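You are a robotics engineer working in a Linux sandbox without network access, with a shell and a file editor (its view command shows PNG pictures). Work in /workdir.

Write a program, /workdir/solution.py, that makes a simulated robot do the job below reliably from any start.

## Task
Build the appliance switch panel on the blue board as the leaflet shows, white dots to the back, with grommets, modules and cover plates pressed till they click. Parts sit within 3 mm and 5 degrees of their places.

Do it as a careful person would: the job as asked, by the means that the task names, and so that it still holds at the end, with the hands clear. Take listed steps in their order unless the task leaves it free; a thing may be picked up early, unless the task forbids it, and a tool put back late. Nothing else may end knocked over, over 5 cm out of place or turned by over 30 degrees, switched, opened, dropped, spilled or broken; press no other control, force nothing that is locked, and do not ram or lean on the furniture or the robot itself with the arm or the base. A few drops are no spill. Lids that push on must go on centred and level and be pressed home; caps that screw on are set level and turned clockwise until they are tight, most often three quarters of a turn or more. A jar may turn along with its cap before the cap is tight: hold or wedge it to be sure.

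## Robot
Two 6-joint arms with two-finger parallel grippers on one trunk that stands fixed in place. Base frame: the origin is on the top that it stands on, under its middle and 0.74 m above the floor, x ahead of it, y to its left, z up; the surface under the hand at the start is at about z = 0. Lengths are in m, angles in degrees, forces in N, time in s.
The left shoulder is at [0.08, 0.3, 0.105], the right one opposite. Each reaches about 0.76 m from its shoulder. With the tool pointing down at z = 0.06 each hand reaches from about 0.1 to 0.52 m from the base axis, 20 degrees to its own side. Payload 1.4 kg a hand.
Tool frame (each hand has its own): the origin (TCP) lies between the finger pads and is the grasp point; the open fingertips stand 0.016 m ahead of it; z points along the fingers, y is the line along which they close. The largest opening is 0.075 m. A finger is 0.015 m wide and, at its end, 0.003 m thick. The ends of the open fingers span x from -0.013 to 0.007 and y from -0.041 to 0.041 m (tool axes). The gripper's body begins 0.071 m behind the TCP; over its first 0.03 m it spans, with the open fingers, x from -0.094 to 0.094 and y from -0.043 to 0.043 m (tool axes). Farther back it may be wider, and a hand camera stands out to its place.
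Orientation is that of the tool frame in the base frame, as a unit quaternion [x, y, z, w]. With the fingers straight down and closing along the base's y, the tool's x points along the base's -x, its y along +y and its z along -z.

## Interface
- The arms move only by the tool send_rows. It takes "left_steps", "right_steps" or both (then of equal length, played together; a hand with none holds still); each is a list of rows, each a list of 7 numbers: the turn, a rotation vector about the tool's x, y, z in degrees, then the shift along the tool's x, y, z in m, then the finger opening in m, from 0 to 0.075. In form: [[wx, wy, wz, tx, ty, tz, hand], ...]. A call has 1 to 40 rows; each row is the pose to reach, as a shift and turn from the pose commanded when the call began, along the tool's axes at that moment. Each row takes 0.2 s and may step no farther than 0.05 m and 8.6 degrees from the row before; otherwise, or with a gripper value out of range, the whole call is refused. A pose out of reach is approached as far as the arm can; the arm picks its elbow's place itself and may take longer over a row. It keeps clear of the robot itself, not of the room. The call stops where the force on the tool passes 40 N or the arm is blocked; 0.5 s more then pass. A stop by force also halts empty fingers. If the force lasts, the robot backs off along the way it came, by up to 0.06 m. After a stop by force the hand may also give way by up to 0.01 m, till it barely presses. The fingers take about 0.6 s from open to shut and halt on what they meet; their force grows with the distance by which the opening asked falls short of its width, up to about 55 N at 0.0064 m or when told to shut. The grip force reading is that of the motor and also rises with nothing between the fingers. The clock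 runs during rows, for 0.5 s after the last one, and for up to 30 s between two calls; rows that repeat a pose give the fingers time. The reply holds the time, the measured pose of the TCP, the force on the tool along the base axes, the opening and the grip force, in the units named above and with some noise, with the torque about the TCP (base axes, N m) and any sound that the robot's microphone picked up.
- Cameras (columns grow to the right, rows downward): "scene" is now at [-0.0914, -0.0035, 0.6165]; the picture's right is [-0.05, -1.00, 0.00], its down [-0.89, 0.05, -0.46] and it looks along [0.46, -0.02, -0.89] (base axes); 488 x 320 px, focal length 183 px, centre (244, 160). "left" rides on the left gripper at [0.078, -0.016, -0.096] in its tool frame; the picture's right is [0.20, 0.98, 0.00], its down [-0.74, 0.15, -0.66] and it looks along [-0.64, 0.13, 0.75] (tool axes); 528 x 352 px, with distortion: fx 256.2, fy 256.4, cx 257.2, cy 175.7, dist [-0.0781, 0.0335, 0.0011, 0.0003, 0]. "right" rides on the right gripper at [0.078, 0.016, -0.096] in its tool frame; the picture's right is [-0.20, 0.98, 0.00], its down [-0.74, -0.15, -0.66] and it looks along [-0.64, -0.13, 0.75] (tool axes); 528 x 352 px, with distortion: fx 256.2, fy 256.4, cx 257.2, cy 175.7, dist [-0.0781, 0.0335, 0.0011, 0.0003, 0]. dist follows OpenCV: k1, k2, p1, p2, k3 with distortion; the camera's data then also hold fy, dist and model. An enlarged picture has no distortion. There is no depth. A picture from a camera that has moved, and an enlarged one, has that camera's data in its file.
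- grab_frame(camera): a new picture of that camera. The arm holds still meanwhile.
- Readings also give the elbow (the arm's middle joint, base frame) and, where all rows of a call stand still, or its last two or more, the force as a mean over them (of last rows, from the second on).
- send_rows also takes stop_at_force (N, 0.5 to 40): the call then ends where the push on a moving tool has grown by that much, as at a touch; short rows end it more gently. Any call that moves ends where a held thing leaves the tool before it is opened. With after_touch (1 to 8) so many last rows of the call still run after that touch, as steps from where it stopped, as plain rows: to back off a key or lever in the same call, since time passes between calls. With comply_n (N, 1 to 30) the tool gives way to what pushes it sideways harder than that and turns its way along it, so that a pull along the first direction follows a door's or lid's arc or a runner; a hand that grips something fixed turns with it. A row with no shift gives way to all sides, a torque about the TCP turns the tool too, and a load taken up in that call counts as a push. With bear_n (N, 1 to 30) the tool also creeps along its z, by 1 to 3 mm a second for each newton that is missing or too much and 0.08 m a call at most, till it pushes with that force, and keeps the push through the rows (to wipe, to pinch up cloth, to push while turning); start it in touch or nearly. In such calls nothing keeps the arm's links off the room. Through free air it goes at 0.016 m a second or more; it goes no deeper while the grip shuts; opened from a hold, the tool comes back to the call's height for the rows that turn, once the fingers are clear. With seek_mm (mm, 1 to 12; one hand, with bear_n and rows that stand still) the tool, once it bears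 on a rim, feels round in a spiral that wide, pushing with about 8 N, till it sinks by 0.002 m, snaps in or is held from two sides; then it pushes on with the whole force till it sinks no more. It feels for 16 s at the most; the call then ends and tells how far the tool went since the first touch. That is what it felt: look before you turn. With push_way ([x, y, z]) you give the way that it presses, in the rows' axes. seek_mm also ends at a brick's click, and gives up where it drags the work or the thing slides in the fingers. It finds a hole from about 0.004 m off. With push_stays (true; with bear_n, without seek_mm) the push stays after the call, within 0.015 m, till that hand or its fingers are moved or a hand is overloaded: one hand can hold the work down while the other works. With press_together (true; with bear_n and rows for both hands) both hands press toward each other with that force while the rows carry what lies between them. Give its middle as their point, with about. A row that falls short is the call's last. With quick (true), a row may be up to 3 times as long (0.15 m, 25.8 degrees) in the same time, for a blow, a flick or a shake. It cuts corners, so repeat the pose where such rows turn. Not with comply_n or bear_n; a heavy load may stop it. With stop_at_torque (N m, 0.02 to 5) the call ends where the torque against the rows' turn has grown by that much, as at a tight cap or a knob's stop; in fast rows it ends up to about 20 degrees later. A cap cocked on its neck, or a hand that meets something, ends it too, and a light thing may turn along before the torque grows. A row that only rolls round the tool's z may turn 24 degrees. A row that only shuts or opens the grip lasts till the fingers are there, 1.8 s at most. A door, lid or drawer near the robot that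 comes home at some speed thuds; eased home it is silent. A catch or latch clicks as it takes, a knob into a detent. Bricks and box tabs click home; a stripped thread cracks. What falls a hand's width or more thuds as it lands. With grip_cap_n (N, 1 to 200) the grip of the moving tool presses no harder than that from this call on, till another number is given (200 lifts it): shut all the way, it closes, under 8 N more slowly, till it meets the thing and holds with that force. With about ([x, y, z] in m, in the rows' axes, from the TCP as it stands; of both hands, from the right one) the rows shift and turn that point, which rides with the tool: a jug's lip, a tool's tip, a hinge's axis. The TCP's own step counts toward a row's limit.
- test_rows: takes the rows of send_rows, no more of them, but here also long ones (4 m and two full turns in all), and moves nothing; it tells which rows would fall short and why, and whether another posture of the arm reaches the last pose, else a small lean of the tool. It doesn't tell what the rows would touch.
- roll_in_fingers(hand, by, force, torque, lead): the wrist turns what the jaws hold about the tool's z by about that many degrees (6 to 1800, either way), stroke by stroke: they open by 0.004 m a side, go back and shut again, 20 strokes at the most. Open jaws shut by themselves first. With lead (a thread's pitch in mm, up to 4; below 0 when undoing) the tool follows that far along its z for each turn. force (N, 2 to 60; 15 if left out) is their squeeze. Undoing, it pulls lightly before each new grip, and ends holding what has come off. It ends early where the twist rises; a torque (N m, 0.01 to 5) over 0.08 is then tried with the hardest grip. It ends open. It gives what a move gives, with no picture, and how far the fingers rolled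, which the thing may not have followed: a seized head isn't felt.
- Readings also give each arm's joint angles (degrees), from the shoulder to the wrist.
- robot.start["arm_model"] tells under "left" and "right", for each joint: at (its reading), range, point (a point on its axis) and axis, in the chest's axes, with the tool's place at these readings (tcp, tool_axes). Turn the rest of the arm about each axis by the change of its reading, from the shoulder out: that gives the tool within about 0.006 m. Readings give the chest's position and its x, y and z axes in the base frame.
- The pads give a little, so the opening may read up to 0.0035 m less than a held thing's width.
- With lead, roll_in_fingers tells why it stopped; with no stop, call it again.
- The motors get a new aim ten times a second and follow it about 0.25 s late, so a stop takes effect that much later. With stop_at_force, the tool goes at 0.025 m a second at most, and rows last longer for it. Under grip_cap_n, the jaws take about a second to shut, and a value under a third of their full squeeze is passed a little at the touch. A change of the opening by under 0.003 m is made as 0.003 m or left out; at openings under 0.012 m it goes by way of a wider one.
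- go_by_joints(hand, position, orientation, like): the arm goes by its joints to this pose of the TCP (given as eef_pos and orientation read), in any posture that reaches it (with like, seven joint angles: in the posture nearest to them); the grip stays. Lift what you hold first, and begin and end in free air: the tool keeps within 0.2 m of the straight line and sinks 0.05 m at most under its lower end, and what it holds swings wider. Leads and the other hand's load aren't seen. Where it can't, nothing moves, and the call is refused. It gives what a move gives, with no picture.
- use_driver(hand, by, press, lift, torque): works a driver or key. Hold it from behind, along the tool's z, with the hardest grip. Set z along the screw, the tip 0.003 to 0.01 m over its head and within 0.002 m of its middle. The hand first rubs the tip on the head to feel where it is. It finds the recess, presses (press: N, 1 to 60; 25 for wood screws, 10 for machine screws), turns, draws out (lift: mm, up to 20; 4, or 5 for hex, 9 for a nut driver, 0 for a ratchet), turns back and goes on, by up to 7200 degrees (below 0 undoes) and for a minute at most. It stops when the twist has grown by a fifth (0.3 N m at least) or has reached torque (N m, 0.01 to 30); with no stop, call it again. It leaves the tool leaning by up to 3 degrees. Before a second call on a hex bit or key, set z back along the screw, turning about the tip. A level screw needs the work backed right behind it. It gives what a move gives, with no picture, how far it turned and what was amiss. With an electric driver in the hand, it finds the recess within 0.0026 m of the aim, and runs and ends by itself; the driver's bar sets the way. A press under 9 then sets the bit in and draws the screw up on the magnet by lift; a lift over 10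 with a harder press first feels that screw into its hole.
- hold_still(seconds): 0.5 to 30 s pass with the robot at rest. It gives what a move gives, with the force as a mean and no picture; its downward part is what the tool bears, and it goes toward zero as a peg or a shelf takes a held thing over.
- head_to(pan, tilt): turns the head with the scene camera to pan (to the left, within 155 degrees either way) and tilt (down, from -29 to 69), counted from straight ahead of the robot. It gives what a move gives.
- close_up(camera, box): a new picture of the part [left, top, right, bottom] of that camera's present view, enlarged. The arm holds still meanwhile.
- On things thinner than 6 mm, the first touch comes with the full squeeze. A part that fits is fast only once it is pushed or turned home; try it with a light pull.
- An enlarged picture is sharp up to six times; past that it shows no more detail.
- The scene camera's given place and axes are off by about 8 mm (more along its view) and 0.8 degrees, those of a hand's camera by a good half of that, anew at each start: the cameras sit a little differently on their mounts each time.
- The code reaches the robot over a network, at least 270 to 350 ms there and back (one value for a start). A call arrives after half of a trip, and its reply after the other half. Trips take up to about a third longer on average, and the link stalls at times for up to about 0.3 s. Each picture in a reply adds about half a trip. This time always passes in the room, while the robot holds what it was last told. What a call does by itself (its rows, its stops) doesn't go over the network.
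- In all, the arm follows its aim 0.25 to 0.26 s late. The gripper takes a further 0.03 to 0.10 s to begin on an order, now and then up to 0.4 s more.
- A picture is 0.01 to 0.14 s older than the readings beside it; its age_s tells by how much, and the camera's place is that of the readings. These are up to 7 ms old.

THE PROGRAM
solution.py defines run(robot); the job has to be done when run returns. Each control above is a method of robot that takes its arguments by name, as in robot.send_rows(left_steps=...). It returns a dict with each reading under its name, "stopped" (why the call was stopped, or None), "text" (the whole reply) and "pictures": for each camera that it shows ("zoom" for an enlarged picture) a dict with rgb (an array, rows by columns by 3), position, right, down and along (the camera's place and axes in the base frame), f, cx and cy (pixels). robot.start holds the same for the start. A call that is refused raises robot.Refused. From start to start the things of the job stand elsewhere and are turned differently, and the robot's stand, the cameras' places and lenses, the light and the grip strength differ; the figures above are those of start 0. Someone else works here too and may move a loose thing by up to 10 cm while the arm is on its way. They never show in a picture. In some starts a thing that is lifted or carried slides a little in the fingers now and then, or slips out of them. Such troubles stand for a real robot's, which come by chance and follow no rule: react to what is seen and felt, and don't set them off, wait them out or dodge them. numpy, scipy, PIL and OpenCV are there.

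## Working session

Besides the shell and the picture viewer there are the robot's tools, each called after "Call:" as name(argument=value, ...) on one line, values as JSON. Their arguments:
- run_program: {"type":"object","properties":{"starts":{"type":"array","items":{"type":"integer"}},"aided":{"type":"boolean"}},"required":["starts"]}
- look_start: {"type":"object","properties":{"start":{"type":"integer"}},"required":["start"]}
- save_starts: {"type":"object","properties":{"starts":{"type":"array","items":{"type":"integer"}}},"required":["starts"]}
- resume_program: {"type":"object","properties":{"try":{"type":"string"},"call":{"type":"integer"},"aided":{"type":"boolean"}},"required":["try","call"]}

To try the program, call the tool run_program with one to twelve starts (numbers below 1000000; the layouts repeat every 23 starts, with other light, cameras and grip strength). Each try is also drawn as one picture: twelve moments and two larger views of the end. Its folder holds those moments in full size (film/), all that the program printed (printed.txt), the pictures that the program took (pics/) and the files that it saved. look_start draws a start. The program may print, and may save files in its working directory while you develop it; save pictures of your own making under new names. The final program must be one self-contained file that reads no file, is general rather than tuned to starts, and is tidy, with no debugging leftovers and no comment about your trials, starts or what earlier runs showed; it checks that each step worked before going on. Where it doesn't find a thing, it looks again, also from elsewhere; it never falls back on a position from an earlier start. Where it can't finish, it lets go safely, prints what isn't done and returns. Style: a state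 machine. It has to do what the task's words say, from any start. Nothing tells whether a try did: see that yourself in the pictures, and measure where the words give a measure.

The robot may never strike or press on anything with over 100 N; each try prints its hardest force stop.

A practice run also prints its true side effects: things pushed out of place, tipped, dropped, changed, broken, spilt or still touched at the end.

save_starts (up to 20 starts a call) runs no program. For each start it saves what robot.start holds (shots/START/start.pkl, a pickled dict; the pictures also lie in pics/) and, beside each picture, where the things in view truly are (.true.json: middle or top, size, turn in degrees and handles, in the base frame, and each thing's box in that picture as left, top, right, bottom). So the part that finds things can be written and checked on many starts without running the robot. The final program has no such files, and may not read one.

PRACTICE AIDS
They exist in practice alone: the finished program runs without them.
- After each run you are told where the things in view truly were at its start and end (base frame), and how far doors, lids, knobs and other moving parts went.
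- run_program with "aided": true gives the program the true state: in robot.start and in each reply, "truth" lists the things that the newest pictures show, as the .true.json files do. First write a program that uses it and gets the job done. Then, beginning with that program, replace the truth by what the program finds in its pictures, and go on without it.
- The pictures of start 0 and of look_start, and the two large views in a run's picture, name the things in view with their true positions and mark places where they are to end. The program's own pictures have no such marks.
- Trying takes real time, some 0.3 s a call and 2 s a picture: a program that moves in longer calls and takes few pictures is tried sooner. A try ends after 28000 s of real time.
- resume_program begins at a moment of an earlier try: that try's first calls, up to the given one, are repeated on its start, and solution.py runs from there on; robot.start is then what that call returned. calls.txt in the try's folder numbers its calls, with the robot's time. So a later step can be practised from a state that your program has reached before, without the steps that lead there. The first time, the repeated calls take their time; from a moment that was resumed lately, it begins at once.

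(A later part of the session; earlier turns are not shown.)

Call:
run_program(starts=[130,139])

```text
start 130: the program ran to its end; ended at 373 s after 316 calls; force stops 0; side effects: none; picture: runs/041_start130/film.png
truly, at the start (base frame, m): blue mounting board middle [0.316, -0.14, 0.033], turned -86.0 degrees; grid yoke middle [0.213, 0.119, 0.004], turned -101.0 degrees; grid yoke middle [0.307, 0.091, 0.004], turned -84.0 degrees; brown fuse carrier middle [0.141, -0.267, 0.011], turned -128.0 degrees; black fuse carrier middle [0.136, -0.193, 0.011], turned -101.0 degrees; red fuse carrier middle [0.143, -0.313, 0.011], turned -86.0 degrees; brass cover plate middle [0.41, 0.062, 0.008], turned -93.0 degrees; cable grommet middle [0.481, -0.211, 0.008], turned -87.0 degrees; brass cover plate middle [0.49, 0.075, 0.008], turned -90.0 degrees; red switch module middle [0.404, -0.333, 0.019], turned -86.0 degrees; green switch module middle [0.32, -0.279, 0.019], turned -87.0 degrees; blue switch module middle [0.412, -0.453, 0.019], turned -86.0 degrees; yellow switch module middle [0.32, -0.39, 0.019], turned -95.0 degrees; grey blank module middle [0.383, -0.285, 0.018], turned -90.0 degrees; white fuse module middle [0.324, -0.34, 0.018], turned -82.0 degrees; white fuse module middle [0.421, -0.406, 0.018], turned -79.0 degrees
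truly, at the end (base frame, m): blue mounting board middle [0.316, -0.14, 0.033], turned -86.0 degrees; grid yoke middle [0.213, 0.119, 0.004], turned -101.0 degrees; grid yoke middle [0.307, 0.091, 0.004], turned -84.0 degrees; brown fuse carrier middle [0.141, -0.267, 0.011], turned -128.0 degrees; black fuse carrier middle [0.136, -0.193, 0.011], turned -101.0 degrees; red fuse carrier middle [0.24, -0.424, 0.011], turned -75.0 degrees; cable grommet middle [0.191, -0.442, 0.008], turned -125.0 degrees; brass cover plate middle [0.41, 0.062, 0.008], turned -93.0 degrees; cable grommet middle [0.481, -0.211, 0.008], turned -87.0 degrees; brass cover plate middle [0.49, 0.075, 0.008], turned -90.0 degrees; red switch module middle [0.404, -0.333, 0.019], turned -86.0 degrees; green switch module middle [0.32, -0.279, 0.019], turned -87.0 degrees; blue switch module middle [0.412, -0.453, 0.019], turned -86.0 degrees; yellow switch module middle [0.32, -0.39, 0.019], turned -95.0 degrees; grey blank module middle [0.383, -0.285, 0.018], turned -90.0 degrees; white fuse module middle [0.324, -0.34, 0.018], turned -82.0 degrees
fitted 0 calls 316

start 139: the program ran to its end; ended at 268 s after 251 calls; force stops 0; side effects: none; picture: runs/041_start139/film.png
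truly, at the start (base frame, m): blue mounting board middle [0.371, -0.151, 0.033], turned -90.0 degrees; grid yoke middle [0.163, 0.058, 0.004], turned -78.0 degrees; grid yoke middle [0.284, 0.059, 0.004], turned -100.0 degrees; black fuse carrier middle [0.144, -0.175, 0.011], turned -111.0 degrees; red fuse carrier middle [0.145, -0.282, 0.011], turned -113.0 degrees; brass cover plate middle [0.406, 0.07, 0.008], turned -85.0 degrees; cable grommet middle [0.432, -0.286, 0.008], turned -83.0 degrees; brass cover plate middle [0.512, 0.117, 0.008], turned -88.0 degrees; red switch module middle [0.388, -0.343, 0.019], turned -91.0 degrees; green switch module middle [0.223, -0.221, 0.019], turned -89.0 degrees; blue switch module middle [0.455, -0.333, 0.019], turned -101.0 degrees; yellow switch module middle [0.3, -0.385, 0.019], turned -94.0 degrees; grey blank module middle [0.369, -0.293, 0.018], turned -94.0 degrees; white fuse module middle [0.304, -0.294, 0.018], turned -100.0 degrees; white fuse module middle [0.379, -0.398, 0.018], turned -81.0 degrees; white fuse module middle [0.358, -0.484, 0.018], turned -65.0 degrees
truly, at the end (base frame, m): blue mounting board middle [0.371, -0.151, 0.033], turned -90.0 degrees; grid yoke middle [0.163, 0.058, 0.004], turned -78.0 degrees; grid yoke middle [0.284, 0.059, 0.004], turned -100.0 degrees; black fuse carrier middle [0.144, -0.175, 0.011], turned -111.0 degrees; red fuse carrier middle [0.292, -0.33, 0.011], turned -115.0 degrees; cable grommet middle [0.206, -0.396, 0.008], turned -115.0 degrees; brass cover plate middle [0.406, 0.07, 0.008], turned -85.0 degrees; cable grommet middle [0.432, -0.286, 0.008], turned -83.0 degrees; brass cover plate middle [0.512, 0.117, 0.008], turned -88.0 degrees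; red switch module middle [0.388, -0.343, 0.019], turned -91.0 degrees; green switch module middle [0.225, -0.217, 0.019], turned -103.0 degrees; blue switch module middle [0.455, -0.333, 0.019], turned -101.0 degrees; yellow switch module middle [0.3, -0.385, 0.019], turned -94.0 degrees; grey blank module middle [0.369, -0.293, 0.018], turned -94.0 degrees; white fuse module middle [0.304, -0.294, 0.018], turned -100.0 degrees; white fuse module middle [0.379, -0.398, 0.018], turned -81.0 degrees
fitted 0 calls 251
```

```bash
cd /workdir; ls; ls runs | tail -20; wc -l src/*.py solution.py; cat dev/skew.py
```

```text
cache
dev
mont.py
pics
runs
shots
solution.py
src
src_v1
src_v2
src_v3
src_v4
src_v5
src_v6
src_v7
src_v8
start0
037_start110
037_start117
037_start118
037_start58
038_start126
038_start127
038_start128
038_start129
038_start130
038_start131
038_start132
038_start133
038_start134
038_start138
038_start139
038_start140
039_start131
040_start130
041_start130
041_start139
    25 src/00_head.py
    82 src/10_geometry.py
   193 src/20_shapes.py
    69 src/25_parts.py
   211 src/30_vision.py
   248 src/35_fallen.py
    72 src/40_belief.py
   321 src/50_arm.py
   203 src/60_world.py
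   289 src/70_planner.py
   410 src/80_job.py
  2267 solution.py
  4390 total
def _meddle(J,robot):
    """picks parts askew, wherever they are, and relays them"""
    todo=[(k,c,s) for k,c,s in ((CARRIER,'red',None),(CARRIER,'red',15),(CARRIER,'red',30),(CARRIER,'red',105),(CARRIER,'red',120),(SWITCH,'green',-15),(SWITCH,'green',30),(SWITCH,'green',75),(SWITCH,'green',120))]
    J.n=0
    def choose(f=J.choose):
        P=J.planner; seat=seat_of(LEAFLET[14])
        if J.load is not None:
            J.plan=P.plan(J.part,[J.present_grip],seat,P); print('   replanned',J.plan.on_board,J.part.found); return State.CARRY
        while todo:
            k,c,s=todo.pop(0); part=[t for t in J.world.things if t.kind is k and t.colour==c][0]
            if not part.found: J.part=part; todo.insert(0,(k,c,s)); print('LOST'); return State.HUNT
            if s is None: grips=P.grips(part)
            else:
                ways=[w for w in askew_holds(k) if abs((heading(w[0])-s+90)%180-90)<2]
                grips=P.takes(ways,part.pose,P.obstacles(part),MARGINS[:3])
            plan=P.plan(part,grips,seat,P)
            if plan and not plan.on_board: J.part,J.plan=part,plan; print('SKEW',s,'width %.1f'%plan.grip.width,'yaw %.0f'%heading(part.pose)); return State.APPROACH
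            print('SKEW',s,'no plan')
        return State.FINISH
    J.choose=choose
    def grasp(f=J.grasp):
        try: return f()
        finally: print('   opening %.1f'%J.arm.opening, 'in hand',J.load and off(J.present_grip.hold,J.plan.grip.hold)*_U,'tilt %.0f'%tilt(J.part.pose))
    J.grasp=grasp
```

```bash
cd /workdir; for r in runs/041_start130 runs/041_start139; do echo == $r; ls $r; wc -l $r/trace.txt; cat $r/printed.txt | cut -c1-200 | head -30; grep -n -i "SKEW\|opening\|setback" $r/trace.txt | cut -c1-220 | head -50; done
```

```text
== runs/041_start130
calls.txt
chk.pkl
film
film.png
fits.pkl
log.pkl
pics
printed.txt
solution.py
trace.txt
53 runs/041_start130/trace.txt
fitted 0 calls 316
4:SKEW None width 33.8 yaw -85
7:   opening 33.0 in hand [ 0.27 -0.17  0.45 -0.46  0.18 -0.06] tilt 0
12:SKEW 15 width 32.1 yaw -115
15:   opening 27.8 in hand [  0.86   0.26 -15.57   6.45  -2.24   1.36] tilt 1
21:SKEW 30 no plan
22:SKEW 105 width 25.2 yaw -90
25:   opening 37.2 in hand None tilt 0
30:SKEW 120 width 30.2 yaw -90
32:SKEW -15 no plan
33:SKEW 30 no plan
34:SKEW 75 no plan
35:SKEW 120 no plan
== runs/041_start139
calls.txt
chk.pkl
film
film.png
fits.pkl
log.pkl
pics
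printed.txt
solution.py
trace.txt
45 runs/041_start139/trace.txt
fitted 0 calls 251
4:SKEW None width 18.5 yaw -113
7:   opening 18.2 in hand [ 0.7  -0.08  0.17 -0.17 -0.42 -0.68] tilt 1
12:SKEW 15 no plan
13:SKEW 30 no plan
14:SKEW 105 no plan
15:SKEW 120 no plan
16:SKEW -15 width 40.5 yaw -89
19:   opening 52.2 in hand None tilt 0
24:SKEW 30 width 42.7 yaw -89
26:SKEW 75 no plan
27:SKEW 120 no plan
```

```bash
cd /workdir; cut -c1-220 runs/041_start130/trace.txt; echo; cut -c1-220 runs/041_start139/trace.txt
```

```text
[0 t0] prepare 
[2 t8] search 
   missing []
SKEW None width 33.8 yaw -85
[214 t238] approach red carrier at [ 143. -311.   -0.] side -149 lean 37 RELAY
[224 t254] grasp 
   opening 33.0 in hand [ 0.27 -0.17  0.45 -0.46  0.18 -0.06] tilt 0
[227 t258] carry open 33.0 in hand [ 0.27 -0.17  0.45 -0.46  0.18 -0.06]
[231 t264] set_down 
[239 t276] search 
   missing []
SKEW 15 width 32.1 yaw -115
[239 t276] approach red carrier at [ 240. -421.    0.] side -165 lean 37 RELAY
[251 t291] grasp 
   opening 27.8 in hand [  0.86   0.26 -15.57   6.45  -2.24   1.36] tilt 1
   replanned False True
[254 t295] carry open 27.8 in hand [0. 0. 0. 0. 0. 0.]
[258 t301] set_down 
[270 t319] search 
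   missing []
SKEW 30 no plan
SKEW 105 width 25.2 yaw -90
[281 t328] approach red carrier at [ 239. -420.    0.] side 105 lean 37 RELAY
[296 t349] grasp 
   opening 37.2 in hand None tilt 0
GRASP: the fingers have missed the red carrier
[298 t354] recover 
[299 t355] search 
   missing []
SKEW 120 width 30.2 yaw -90
[310 t364] approach red carrier at [ 240. -420.   -0.] side 119 lean 37 RELAY
SKEW -15 no plan
SKEW 30 no plan
SKEW 75 no plan
SKEW 120 no plan
[314 t368] finish 
Not done: the black grommet in the back box.
Not done: the black grommet in the front box.
Not done: the steel yoke in the back box.
Not done: the steel yoke in the front box.
Not done: the red switch in the back box.
Not done: the green switch in the back box.
Not done: the blue switch in the back box.
Not done: the yellow switch in the back box.
Not done: the grey blank in the front box.
Not done: the white fuse in the front box.
Not done: the white fuse in the front box.
Not done: the white fuse in the front box.
Not done: the brown carrier in the front box.
Not done: the black carrier in the front box.
Not done: the red carrier in the front box.
Not done: the brass cover in the back box.
Not done: the brass cover in the front box.

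[0 t0] prepare 
[2 t8] search 
   missing []
SKEW None width 18.5 yaw -113
[156 t156] approach red carrier at [ 150. -281.   -0.] side -90 lean 19 RELAY
[165 t169] grasp 
   opening 18.2 in hand [ 0.7  -0.08  0.17 -0.17 -0.42 -0.68] tilt 1
[168 t173] carry open 18.2 in hand [ 0.7  -0.08  0.17 -0.17 -0.42 -0.68]
[172 t180] set_down 
[191 t208] search 
   missing []
SKEW 15 no plan
SKEW 30 no plan
SKEW 105 no plan
SKEW 120 no plan
SKEW -15 width 40.5 yaw -89
[206 t208] approach green switch at [ 228. -220.   -0.] side 165 lean 37 RELAY
[217 t229] grasp 
   opening 52.2 in hand None tilt 0
GRASP: the fingers have missed the green switch
[219 t233] recover 
[220 t235] search 
   missing []
SKEW 30 width 42.7 yaw -89
[237 t241] approach green switch at [ 228. -220.   -0.] side 29 lean 37 RELAY
SKEW 75 no plan
SKEW 120 no plan
[249 t261] finish 
Not done: the black grommet in the back box.
Not done: the black grommet in the front box.
Not done: the steel yoke in the back box.
Not done: the steel yoke in the front box.
Not done: the red switch in the back box.
Not done: the green switch in the back box.
Not done: the blue switch in the back box.
Not done: the yellow switch in the back box.
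Not done: the grey blank in the front box.
Not done: the white fuse in the front box.
Not done: the white fuse in the front box.
Not done: the white fuse in the front box.
Not done: the brown carrier in the front box.
Not done: the black carrier in the front box.
Not done: the red carrier in the front box.
Not done: the brass cover in the back box.
Not done: the brass cover in the front box.
```

```bash
cd /workdir; cat src/00_head.py src/10_geometry.py src/25_parts.py src/70_planner.py
```

```text
"""Builds the appliance switch panel on the blue board.

The hand camera finds the board and the parts by their edges. One Kalman filter
holds their poses together with the errors of the arm and its camera. A state
machine (Job) takes each part in the leaflet's order, lines it up over its place
by sight, presses it home and checks that it sits. A part that has been moved or
has fallen is looked for anew and, if need be, stood up on the table first.

Lengths are in mm and angles in radians, unless a name or a function says degrees.
A pose is a 4 x 4 matrix; a twist is a rotation vector followed by a shift.
"""
import itertools
import re
from collections import namedtuple
from contextlib import suppress
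from enum import Enum, auto
from functools import cache

import cv2
import numpy as np
from scipy import sparse
from scipy.spatial import ConvexHull
from scipy.spatial.transform import Rotation

DEG = np.pi / 180
# ---------------------------------------------------------------- geometry

inv = np.linalg.inv
norm = np.linalg.norm


def frame(axes=None, origin=(0, 0, 0)):
    pose = np.eye(4)
    pose[:3, 3] = origin
    if axes is not None:
        pose[:3, :3] = axes
    return pose


def shift(x=0.0, y=0.0, z=0.0):
    return frame(origin=(x, y, z))


def rotation(vector):
    return cv2.Rodrigues(np.asarray(vector, float))[0]


def turn(x=0.0, y=0.0, z=0.0):
    """The pose turned by this rotation vector, in degrees."""
    return frame(rotation(np.radians([x, y, z])))


def from_twist(twist):
    return frame(rotation(twist[:3]), twist[3:])


def to_twist(pose):
    return np.r_[Rotation.from_matrix(pose[:3, :3]).as_rotvec(), pose[:3, 3]]


def adjoint(pose):
    """Carries a twist from the axes of this pose to the axes it is given in."""
    axes = pose[:3, :3]
    return np.block([[axes, 0 * axes], [np.cross(pose[:3, 3], axes.T).T, axes]])


def apply(pose, points):
    return points @ pose[:3, :3].T + pose[:3, 3]


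def raised(pose, height):
    return shift(z=height) @ pose


def heading(pose):
    """The direction of the pose's x axis from above, in degrees."""
    return np.arctan2(pose[1, 0], pose[0, 0]) / DEG


def tilt(pose):
    """The angle of the pose's z axis from the upright, in degrees."""
    return np.arccos(np.clip(pose[2, 2], -1, 1)) / DEG


def facing(way):
    """The least turn that takes the z axis to this direction."""
    return frame(Rotation.align_vectors([way], [(0, 0, 1)])[0].as_matrix())


def apart(first, second):
    """The distance and the angle in degrees between two poses."""
    twist = to_twist(inv(first) @ second)
    return norm(twist[3:]), norm(twist[:3]) / DEG


def off(pose, goal):
    """The twist from the goal to the pose, along the base's axes."""
    return np.r_[Rotation.from_matrix(pose[:3, :3] @ goal[:3, :3].T).as_rotvec(), pose[:3, 3] - goal[:3, 3]]


def within(twist, limits):
    return (np.abs(twist) < limits).all()


def spread(lean, yaw, across, up):
    """Limits or standard deviations for a twist, from degrees and mm."""
    return np.array([lean * DEG, lean * DEG, yaw * DEG, across, across, up])
# ---------------------------------------------------------------- parts and leaflet

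# face: the flat pattern by which a thing is spotted; patch: where its colour is read;
# top: its height; waist: its width and length where it is gripped; grip: how high the fingertips hold it;
# hover, entry, seat: the height of its underside where it is clear of the board, starts to fit, and is home;
# bar: the width of a frame's short sides; host: the part that it fits into;
# coats: other colours than its own, each with the height that it reaches to;
# to_find, to_keep: how well a picture has to support its edges for it to be found, and to be taken as still there.
Kind = namedtuple('Kind', 'name shape face patch colours top '
                          'waist grip hover entry seat clicks bar host coats to_find to_keep',
                  defaults=[None] * 8 + [(), 0.6, 0.58])


def patch(z, xs, ys):
    return np.array([(x, y, z) for x in xs for y in ys])


def yoke_face():
    face = Shape().rect(140, 50, YOKE_TOP)
    for x in COLUMNS:
        face.rect(25.5, 36.3, YOKE_TOP, x)
    return face


BOARD = Kind('board', board_shape(),
             Shape().rect(200, 220, PLATE_TOP).rect(69, 20, PLATE_TOP, y=-94.2).rect(111, 14.3, PLATE_TOP, y=96.5),
             patch(PLATE_TOP, (-92, 92), range(-100, 101, 25)), ('slate',), 66, to_find=0.65, to_keep=0.5)
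STAND = Kind('leaflet', stand_shape(), None, None, ('white',), 260, to_find=0.66, to_keep=0.55)
GROMMET = Kind('grommet', grommet_shape(), Shape().ring(27, 15), circle(19, 15), ('black',), 15,
               waist=(27, 27), grip=11, hover=68, entry=BOX_FLOOR, seat=BOX_FLOOR - 6, clicks=True)
YOKE = Kind('yoke', yoke_shape(), yoke_face(), patch(YOKE_TOP, range(-60, 61, 15), (-21.5, 21.5)), ('steel',), YOKE_TOP,
            waist=(140, 50), grip=3, hover=80, entry=66, seat=BOX_RIM, clicks=False, bar=15.3)
MODULE_BODY = (FLANGE_LOW, 'steel')
MODULE_FIT = dict(waist=(23.7, 35.6), hover=90, entry=BOX_RIM + YOKE_TOP, seat=BOX_RIM + YOKE_TOP - FLANGE_LOW,
                  clicks=True, host=YOKE)
SWITCH = Kind('switch', module_shape((23.7, 35.4), 30.4).block(19.7, 31.1, 30.4, 37.4).ring(7.2, 37.4, y=9),
              Shape().rect(19.7, 31.1, 37.4), patch(37.4, (-6.5, 6.5), range(0, 13, 2)),
              ('red', 'green', 'blue', 'yellow'), 37.4, grip=27, coats=(MODULE_BODY, (30.4, 'white')), **MODULE_FIT)
BLANK = Kind('blank', module_shape((23.5, 35.6), 34.8), Shape().rect(23.5, 35.6, 34.8),
             patch(34.8, (-6, 0, 6), (-11, 0, 11)), ('grey',), 34.8,
             grip=28, coats=(MODULE_BODY,), to_find=0.66, **MODULE_FIT)
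FUSE = Kind('fuse', module_shape((23.9, 35.9), 35).rect(15.25, 26.25, 35),
            Shape().rect(23.9, 35.9, 35).rect(15.25, 26.25, 35), patch(35, (-9.8, 9.8), range(-15, 16, 5)),
            ('white',), 35, grip=28, coats=(MODULE_BODY,), to_find=0.66, **MODULE_FIT)
CARRIER = Kind('carrier', carrier_shape(), Shape().rect(18.5, 28.3, 22),
               patch(22, (-5, 0, 5), (-10, -8, 8, 10)), ('brown', 'black', 'red'), 22,
               waist=(18.5, 28.3), grip=16, hover=97, entry=FUSE.seat + 35, seat=FUSE.seat + 35 - 12.6,
               clicks=False, host=FUSE, coats=((12.6, 'brass'),), to_find=0.7)
COVER = Kind('cover', cover_shape(), Shape().rect(152, 59, COVER_TOP).rect(*WINDOW, COVER_TOP),
             patch(COVER_TOP, (-70, -63, 63, 70), range(-20, 21, 10)), ('brass',), COVER_TOP,
             waist=(152, 59), grip=6, hover=97, entry=68, seat=BOX_RIM, clicks=True, bar=19.6)
KINDS = (BOARD, COVER, YOKE, FUSE, SWITCH, GROMMET, CARRIER, BLANK)      # the easiest to tell come first
DOT = circle(3.5, SWITCH.top, y=9)

# Red, green and blue as shares of the mat's.
COLOURS = dict(slate=(0.51, 0.59, 0.65), black=(0.31, 0.3, 0.3), steel=(0.55, 0.55, 0.55), grey=(1.1, 1.08, 1.07),
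               white=(1.8, 1.76, 1.7), brown=(0.73, 0.51, 0.36), red=(1.22, 0.36, 0.31), green=(0.47, 0.85, 0.52),
               blue=(0.42, 0.58, 0.97), yellow=(1.6, 1.28, 0.28), brass=(1.05, 0.82, 0.36))

Step = namedtuple('Step', 'kind colour x y')
LEAFLET = (
    [Step(GROMMET, 'black', 0, y) for y in (BACK, FRONT)]
    + [Step(YOKE, 'steel', 0, y) for y in (BACK, FRONT)]
    + [Step(SWITCH, colour, x, BACK) for colour, x in zip(('red', 'green', 'blue', 'yellow'), COLUMNS)]
    + [Step(BLANK, 'grey', COLUMNS[0], FRONT)]
    + [Step(FUSE, 'white', x, FRONT) for x in COLUMNS[1:]]
    + [Step(CARRIER, colour, x, FRONT) for colour, x in zip(('brown', 'black', 'red'), COLUMNS[1:])]
    + [Step(COVER, 'brass', 0, y) for y in (BACK, FRONT)]
)
# ---------------------------------------------------------------- planner

# hold: the tool's pose in the part's axes; width: of the part there; opening: of the fingers before and after.
Grip = namedtuple('Grip', 'hold width opening')
# goal: the part's pose on the board, or on the table if it is only put down for a better hold.
Plan = namedtuple('Plan', 'grip goal on_board')
HOVER = 22.0            # how high over its hold the hand takes its last look
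LEANS = (0, 6, 12, 18, 24, 30, 36, -10, -20, -30, -37, -44, -50)
STEEPEST = 62           # the most that the hand leans to take a fallen part
# The room round the hand, and how much wider than the part it opens.
MARGINS = ((3, 12), (1.2, 12), (1.2, 7), (0.2, 12), (0.2, 7), (0.2, 4))
AT_FOOT = 110.0         # within this distance of its foot, the arm gets at a part from few sides
IN_VIEW = np.array([-25, 0, 150])       # a point of the tool that its camera sees well past the fingers


def hold(kind, side, lean, along=0.0):
    """The tool's pose in a part's axes. At side 0 the camera is on its right; the hand leans that way."""
    tips = shift(along, 0, kind.grip + 6 * abs(np.sin(lean * DEG)))
    return tips @ turn(z=side) @ turn(x=180) @ turn(y=-lean) @ shift(z=-FINGERTIP)


def holds(kind, easy=False):
    """The ways to hold a standing part, with its width between the fingers, the best first; easy ones are upright."""
    sides = range(0, 360, 15) if kind is GROMMET else (0, 180, 270, 90) if kind.shape.small else (0, 180)
    ways = itertools.product(sides, LEANS[:2] if easy else LEANS, (0,) if easy or kind.shape.small else (0, 25, 50))
    ways = sorted(ways, key=lambda way: abs(way[1]) + 0.6 * way[2] + 20 * (way[0] % 180 == 90))
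    found = [(hold(kind, side, lean, along), kind.waist[0 if side % 180 == 90 else 1]) for side, lean, along in ways]
    if kind.bar and not easy:
        ways = itertools.product(LEANS, (90, 270), (-1, 1))
        found += [(hold(kind, side, lean, end * (kind.waist[0] - kind.bar) / 2), kind.bar) for lean, side, end in ways]
    return found


def askew_holds(kind):
    """As holds, but steep and across the corners, for a part whose sides face the wrong way."""
    if kind is GROMMET or not kind.shape.small:
        return []
    ways = itertools.product((15, -15, 30, -30), (0, 180, 270, 90), (-37, -44, -50))
    grasps = [hold(kind, side + skew, lean) for skew, side, lean in ways]
    return [(grasp, np.abs(grasp[:2, 1]) @ kind.waist) for grasp in grasps]


def handles(kind):
    """The boxes by which a part can be held any way up: their poses, with y from finger to finger, and sizes."""
    x, y, z = *2 * kind.shape.extent, kind.top
    if kind.shape.small:
        yaws = range(30, 180, 30) if kind is GROMMET else (90,)
        boxes = [(turn(), (x, y, z)), (turn(x=90), (x, z, y))] + [(turn(z=yaw), (y, x, z)) for yaw in yaws]
    else:
        boxes = [(shift(along), (40, y, z)) for along in (0, -45, 45)]
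    if kind is COVER:
        boxes += [(shift(end * (x - COVER_WALL) / 2) @ turn(z=90), (y, COVER_WALL, z)) for end in (-1, 1)]
    return [(raised(pose, z / 2), np.array(size)) for pose, size in boxes]


def odd_holds(kind, pose):
    """As holds, for a part that lies at this pose. The best bite deep and need little lean to take and right it."""
    ways = [(lean_of(grasp) / 2 - 10, grasp, width) for grasp, width in holds(kind)]
    for (box, size), side, angle in itertools.product(handles(kind), (0, 180), range(0, 360, 15)):
        axes = turn(y=angle) @ turn(z=side)
        depth = 0.5 / np.abs(axes[:3, 2] / size).max()      # of the box's middle, along the fingers
        ways += [(cost, box @ axes @ shift(z=bite - depth - FINGERTIP), size[1])
                 for cost, bite in ((0, min(depth + 4, 20)), (12, 10), (30, 5))]
    left_over = 90 * (tilt(pose) > 125)         # what lies on its head is first turned on its side
    ways.sort(key=lambda way: way[0] + max(lean_of(pose @ way[1]), lean_of(way[1]) - left_over))
    return [(grasp, width) for _, grasp, width in ways if lean_of(pose @ grasp) < STEEPEST]


def attitudes(shape, grasp):
    """The poses in which a part held so can meet the table: upright, or on a corner with the fingers side by side."""
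    for up in [np.array([0, 0, 1])] + [-(grasp @ turn(y=lean))[:3, 2] for lean in range(-75, 76, 15)]:
        corner = shape.corners[np.argmin(shape.corners @ up)]
        yield shift(*corner[:2]) @ inv(facing(up)) @ shift(*-corner)


def lean_of(tool):
    return 180 - tilt(tool)


def outline(shape, z):
    """Points all round a shape, at this height."""
    corners = rectangle(*2 * shape.extent, z)
    return np.concatenate([np.linspace(corners[i - 1], corners[i], 10) for i in range(4)])


def backed(tool, distance):
    return tool @ shift(z=-distance)


def rotated(choices, count):
    """The choices, with so many of the first moved to the end."""
    choices = iter(choices)
    first = list(itertools.islice(choices, count))
    return itertools.chain(choices, first)


class Planner:
    """Chooses holds and routes that the arm can reach and that keep clear of things.

    For each way that was blocked, it passes over some of the best places to put a part down.
    """

    def __init__(self, arm, world, blocks=0):
        self.arm, self.world, self.blocks = arm, world, blocks

    def obstacles(self, but=None, robot_berth=0):
        """For each thing in the way its shape, the inverse of its pose and the berth to give it."""
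        x, y, _ = self.arm.linkage.base
        fixed = [(POST, np.eye(4), robot_berth), (ARM_FOOT, shift(-x, -y), robot_berth), (ARM_FOOT, shift(-x, y), 40)]
        return fixed + [(thing.kind.shape, inv(thing.pose), 10 * (thing.kind is STAND))
                        for thing in self.world.things if thing.seen and thing is not but]

    @staticmethod
    def clearance(pose, spheres, obstacles, floor=-3):
        points, radii = apply(pose, spheres[:, :3]), spheres[:, 3]
        gap = (points[:, 2] - radii).min() - floor
        for shape, back, berth in obstacles:
            local = apply(back, points)
            near = np.abs(local[:, :2]).max(1) - radii < shape.extent.max() + berth + 20
            if near.any():
                gap = min(gap, (shape.distance(local[near]) - radii[near]).min() - berth)
        return gap

    def reaches(self, tool, before, opening, obstacles, room):
        """Whether the hand can come straight to this pose from the one before, with this much room."""
        if any(self.arm.linkage.solve(pose, margin=4) is None for pose in (before, tool)):
            return False
        spheres = hand_spheres(opening, self.arm.camera.offset)
        way = (tool + share * (before - tool) for share in np.linspace(0, 1.5, 6))
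        clear = all(self.clearance(pose, spheres, obstacles) > room for pose in way)
        return clear and self.spares_itself(tool, before, opening, 2 + 4 * room)

    def spares_itself(self, tool, before, opening, margin):
        """Whether the arm can get down to these poses and up again, even if they turn out that much closer in."""
        linkage = self.arm.linkage
        way = min(linkage.outward(tool), tool[:3, 3] * (1, 1, 0), key=norm)
        if norm(way) > CLOSE_IN:
            return True
        tool, before = (shift(*-margin * way / norm(way)) @ pose for pose in (tool, before))
        poses = [linkage.lifted(before, rise) for rise in (96, 64, 32, 16, 0)]
        poses += [linkage.lifted(tool, rise) for rise in (0, 16, 32)]
        path = [linkage.solve_leaning(pose) for pose in poses]
        if any(joints is None for joints in path):
            return False
        self.try_opening(opening)
        return self.arm.allows(path)

    def try_opening(self, opening):
        """Sets the fingers to this opening, if they are empty and have room."""
        arm = self.arm
        if abs(arm.asked - opening) > 2 and not any(thing.parent is arm.hand for thing in self.world.things):
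            if self.clearance(arm.hand.pose, hand_spheres(opening, arm.camera.offset), self.obstacles()) > 3:
                arm.grip(opening)

    def takes(self, ways, pose, obstacles, margins=MARGINS):
        """The grips, of these ways to hold it, with which a part can be taken from this pose."""
        for (room, spare), (grasp, width) in itertools.product(margins, ways):
            if self.reaches(pose @ grasp, backed(pose @ grasp, HOVER), width + spare, obstacles, room):
                yield Grip(grasp, width, width + spare)

    def grips(self, part):
        """The grips with which a part can be taken from where it is."""
        kind, pose, obstacles = part.kind, part.pose, self.obstacles(part)
        if part.fallen:
            return self.takes(odd_holds(kind, pose), pose, obstacles + [(kind.shape, inv(pose), -2)])
        at_foot = norm(self.arm.linkage.outward(pose)) < AT_FOOT
        return self.takes(holds(kind) + (askew_holds(kind) if at_foot else []), pose, obstacles)

    def fitting(self, kind, grips, seat, obstacles):
        """A plan that puts a part home with one of these grips, or None."""
        seats = [seat @ turn(z=yaw) for yaw in range(0, 360, 30)] if kind is GROMMET else [seat]
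        for grip in grips:
            too_high = apply(grip.hold, TIPS)[2] - kind.grip
            if grip.width in kind.waist and lean_of(grip.hold) < 21 and -2.3 < too_high < 3.5:
                for goal in sorted(seats, key=lambda goal: abs(heading(goal @ grip.hold))):
                    tool = self.world.board.pose @ goal @ grip.hold
                    if self.reaches(tool, raised(tool, kind.entry - kind.seat + 6), grip.width + 3, obstacles, 0.2):
                        return Plan(grip, goal, True)
        return None

    def free_places(self, part, obstacles, yaws=(-90, -65, -115), room=12):
        """Poses on the table with room round them, the nearest first."""
        rim = np.insert(outline(part.kind.shape, 15), 3, 0, axis=1)
        spots = [part.pose[:2, 3]] + [np.array([x, y]) for x in range(180, 470, 30) for y in range(-480, 130, 30)]
        for x, y in sorted(spots, key=lambda spot: norm(spot - part.pose[:2, 3])):
            for yaw in yaws:
                pose = shift(x, y) @ turn(z=yaw)
                far_enough = norm(self.arm.linkage.outward(pose)) > CLOSE_IN
                if far_enough and self.clearance(pose, rim, obstacles, floor=-np.inf) > room:
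                    yield pose

    def resting(self, grips, places, obstacles):
        """A plan that puts a part down at one of these places with one of these grips, or None.

        Where the part is left on its side, the hand also has to get at it leaning the other way.
        """
        for grip, pose in itertools.product(grips, places):
            tool = pose @ grip.hold
            ways = [(tool, raised(tool, 16)), (tool, backed(tool, HOVER))]
            if tilt(pose) > 30:
                facing_it = shift(*apply(tool, TIPS)) @ turn(z=180) @ frame(tool[:3, :3]) @ shift(*-TIPS)
                ways.append((facing_it, backed(facing_it, HOVER)))
            if all(self.reaches(*way, grip.opening, obstacles, 1.2) for way in ways):
                return Plan(grip, pose, False)
        return None

    def righting(self, part, grips, fitter):
        """A plan that puts a part down as nearly upright as can be, well within the fitter's reach, or None."""
        def awkward(place):
            return abs(norm(fitter.arm.linkage.outward(place)) - 300) // 40 + 3 * (norm(place[:2, 3]) < CLOSE_IN + 30)

        obstacles, camera = self.obstacles(part), self.arm.camera.offset
        ways = [(tilt(pose) + 2 * rank, grip, pose) for rank, grip in enumerate(itertools.islice(grips, 16))
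                for pose in attitudes(part.kind.shape, grip.hold)
                if self.clearance(pose @ grip.hold, hand_spheres(grip.opening, camera), []) > 1.2]
        places = self.free_places(part, obstacles, sorted(range(-240, 91, 30), key=lambda yaw: abs(yaw + 90)), room=20)
        places = list(rotated(sorted(places, key=awkward)[:400], 50 * self.blocks))
        plans = (self.resting([grip], (place @ pose for place in places), obstacles)
                 for _, grip, pose in sorted(ways, key=lambda way: way[0]))
        return next(filter(None, plans), None)

    def plan(self, part, grips, seat, fitter):
        """Puts a part home with one of these grips, or else down where the fitter's planner finds it easy."""
        if part.fallen:
            return self.righting(part, grips, fitter)
        kind, obstacles = part.kind, self.obstacles(part)
        grips, spare = itertools.tee(grips)
        plan = self.fitting(kind, grips, seat, obstacles) if self.arm is fitter.arm and part.found else None
        grips = list(itertools.islice(spare, 8)) if plan is None else []
        if grips:
            easy = holds(kind, easy=True)
            places = (pose for pose in self.free_places(part, obstacles)
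                      if fitter.fitting(kind, fitter.takes(easy, pose, obstacles, MARGINS[:1]), seat, obstacles))
            plan = self.resting(grips, rotated(itertools.islice(places, 30), 5 * self.blocks), obstacles)
            plan = plan or self.righting(part, grips, fitter)
        return plan

    def vantages(self, point):
        """Joint readings from which the camera has a close view of a point, each from another side."""
        linkage, place = self.arm.linkage, shift(*point)
        x, y, _ = linkage.outward(place)
        poses = [place @ turn(z=np.arctan2(y, x) / DEG + side) @ turn(x=180) @ shift(*-IN_VIEW)
                 for side in (90, 270, 180, 135, 225)]
        return [joints for joints in (linkage.solve_leaning(pose, IN_VIEW) for pose in poses) if joints is not None]

    def rising(self, joints, upright):
        """Joint readings that lead up from these: straight up, if that is asked for, and on by the shoulder."""
        linkage = self.arm.linkage
        pose = linkage.truly(joints)[0]
        straight = (linkage.solve_leaning(linkage.lifted(pose, rise)) for rise in range(16, 161, 16) if upright)
        leg = [joints, *itertools.takewhile(lambda higher: higher is not None, straight)]
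        tipped = [leg[-1] - (0, back, 0, 0, 0, 0) for back in np.radians([5, 10, 15, 20])]
        return leg + [higher for higher in tipped if higher[1] > -35 * DEG]

    def route(self, goal, opening, load):
        """The joint readings that lead up, and those that lead across and down to a pose or to given readings."""
        arm = self.arm
        spheres = hand_spheres(max(arm.opening, opening), arm.camera.offset)
        if load is not None:
            rim = apply(load.offset, np.r_[outline(load.kind.shape, 0), outline(load.kind.shape, load.kind.top)])
            spheres = np.r_[spheres, np.c_[rim, np.zeros(len(rim))]]

        def free(path, obstacles, room):
            scattered = np.array(path)[np.argsort(np.arange(-1, len(path) - 1) * 0.618 % 1)]
            poses = (arm.linkage.truly(joints)[0] for joints in scattered)
            return all(self.clearance(pose, spheres, obstacles, floor=30) > room for pose in poses)

        def ways():
            # rolled: the share of the wrist's roll that is done by half way
            for berth, rolled, room in itertools.product((0, -12), (0.5, 1, 0), (14, 3)):
                obstacles = self.obstacles(load, berth)
                heights = ([i for i, joints in enumerate(leg) if free([joints], obstacles, room)]
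                           for leg in (ups, downs))
                for i, j in sorted(itertools.product(*heights), key=norm):
                    midway = ups[i] + (downs[j] - ups[i]) * np.r_[[0.5 if rolled == 0.5 else 1 - rolled] * 5, rolled]
                    across = np.r_[steps(ups[i], midway), steps(midway, downs[j])]
                    if free(across, obstacles, room):
                        yield across, ups[1:i + 1], [midway, *downs[j::-1]]

        end = goal if goal.ndim == 1 else arm.linkage.solve_leaning(goal)
        ups, downs = self.rising(arm.joints, True), [] if end is None else self.rising(end, goal.ndim > 1)
        for across, up, onward in itertools.islice(ways(), 40):
            if arm.allows(across[::len(across) // 30 + 1]):
                return up, onward
        raise NoWay('there is no free way')


def steps(start, end):
    return np.linspace(start, end, int(np.abs(end - start).max() / (2.5 * DEG)) + 2)
```

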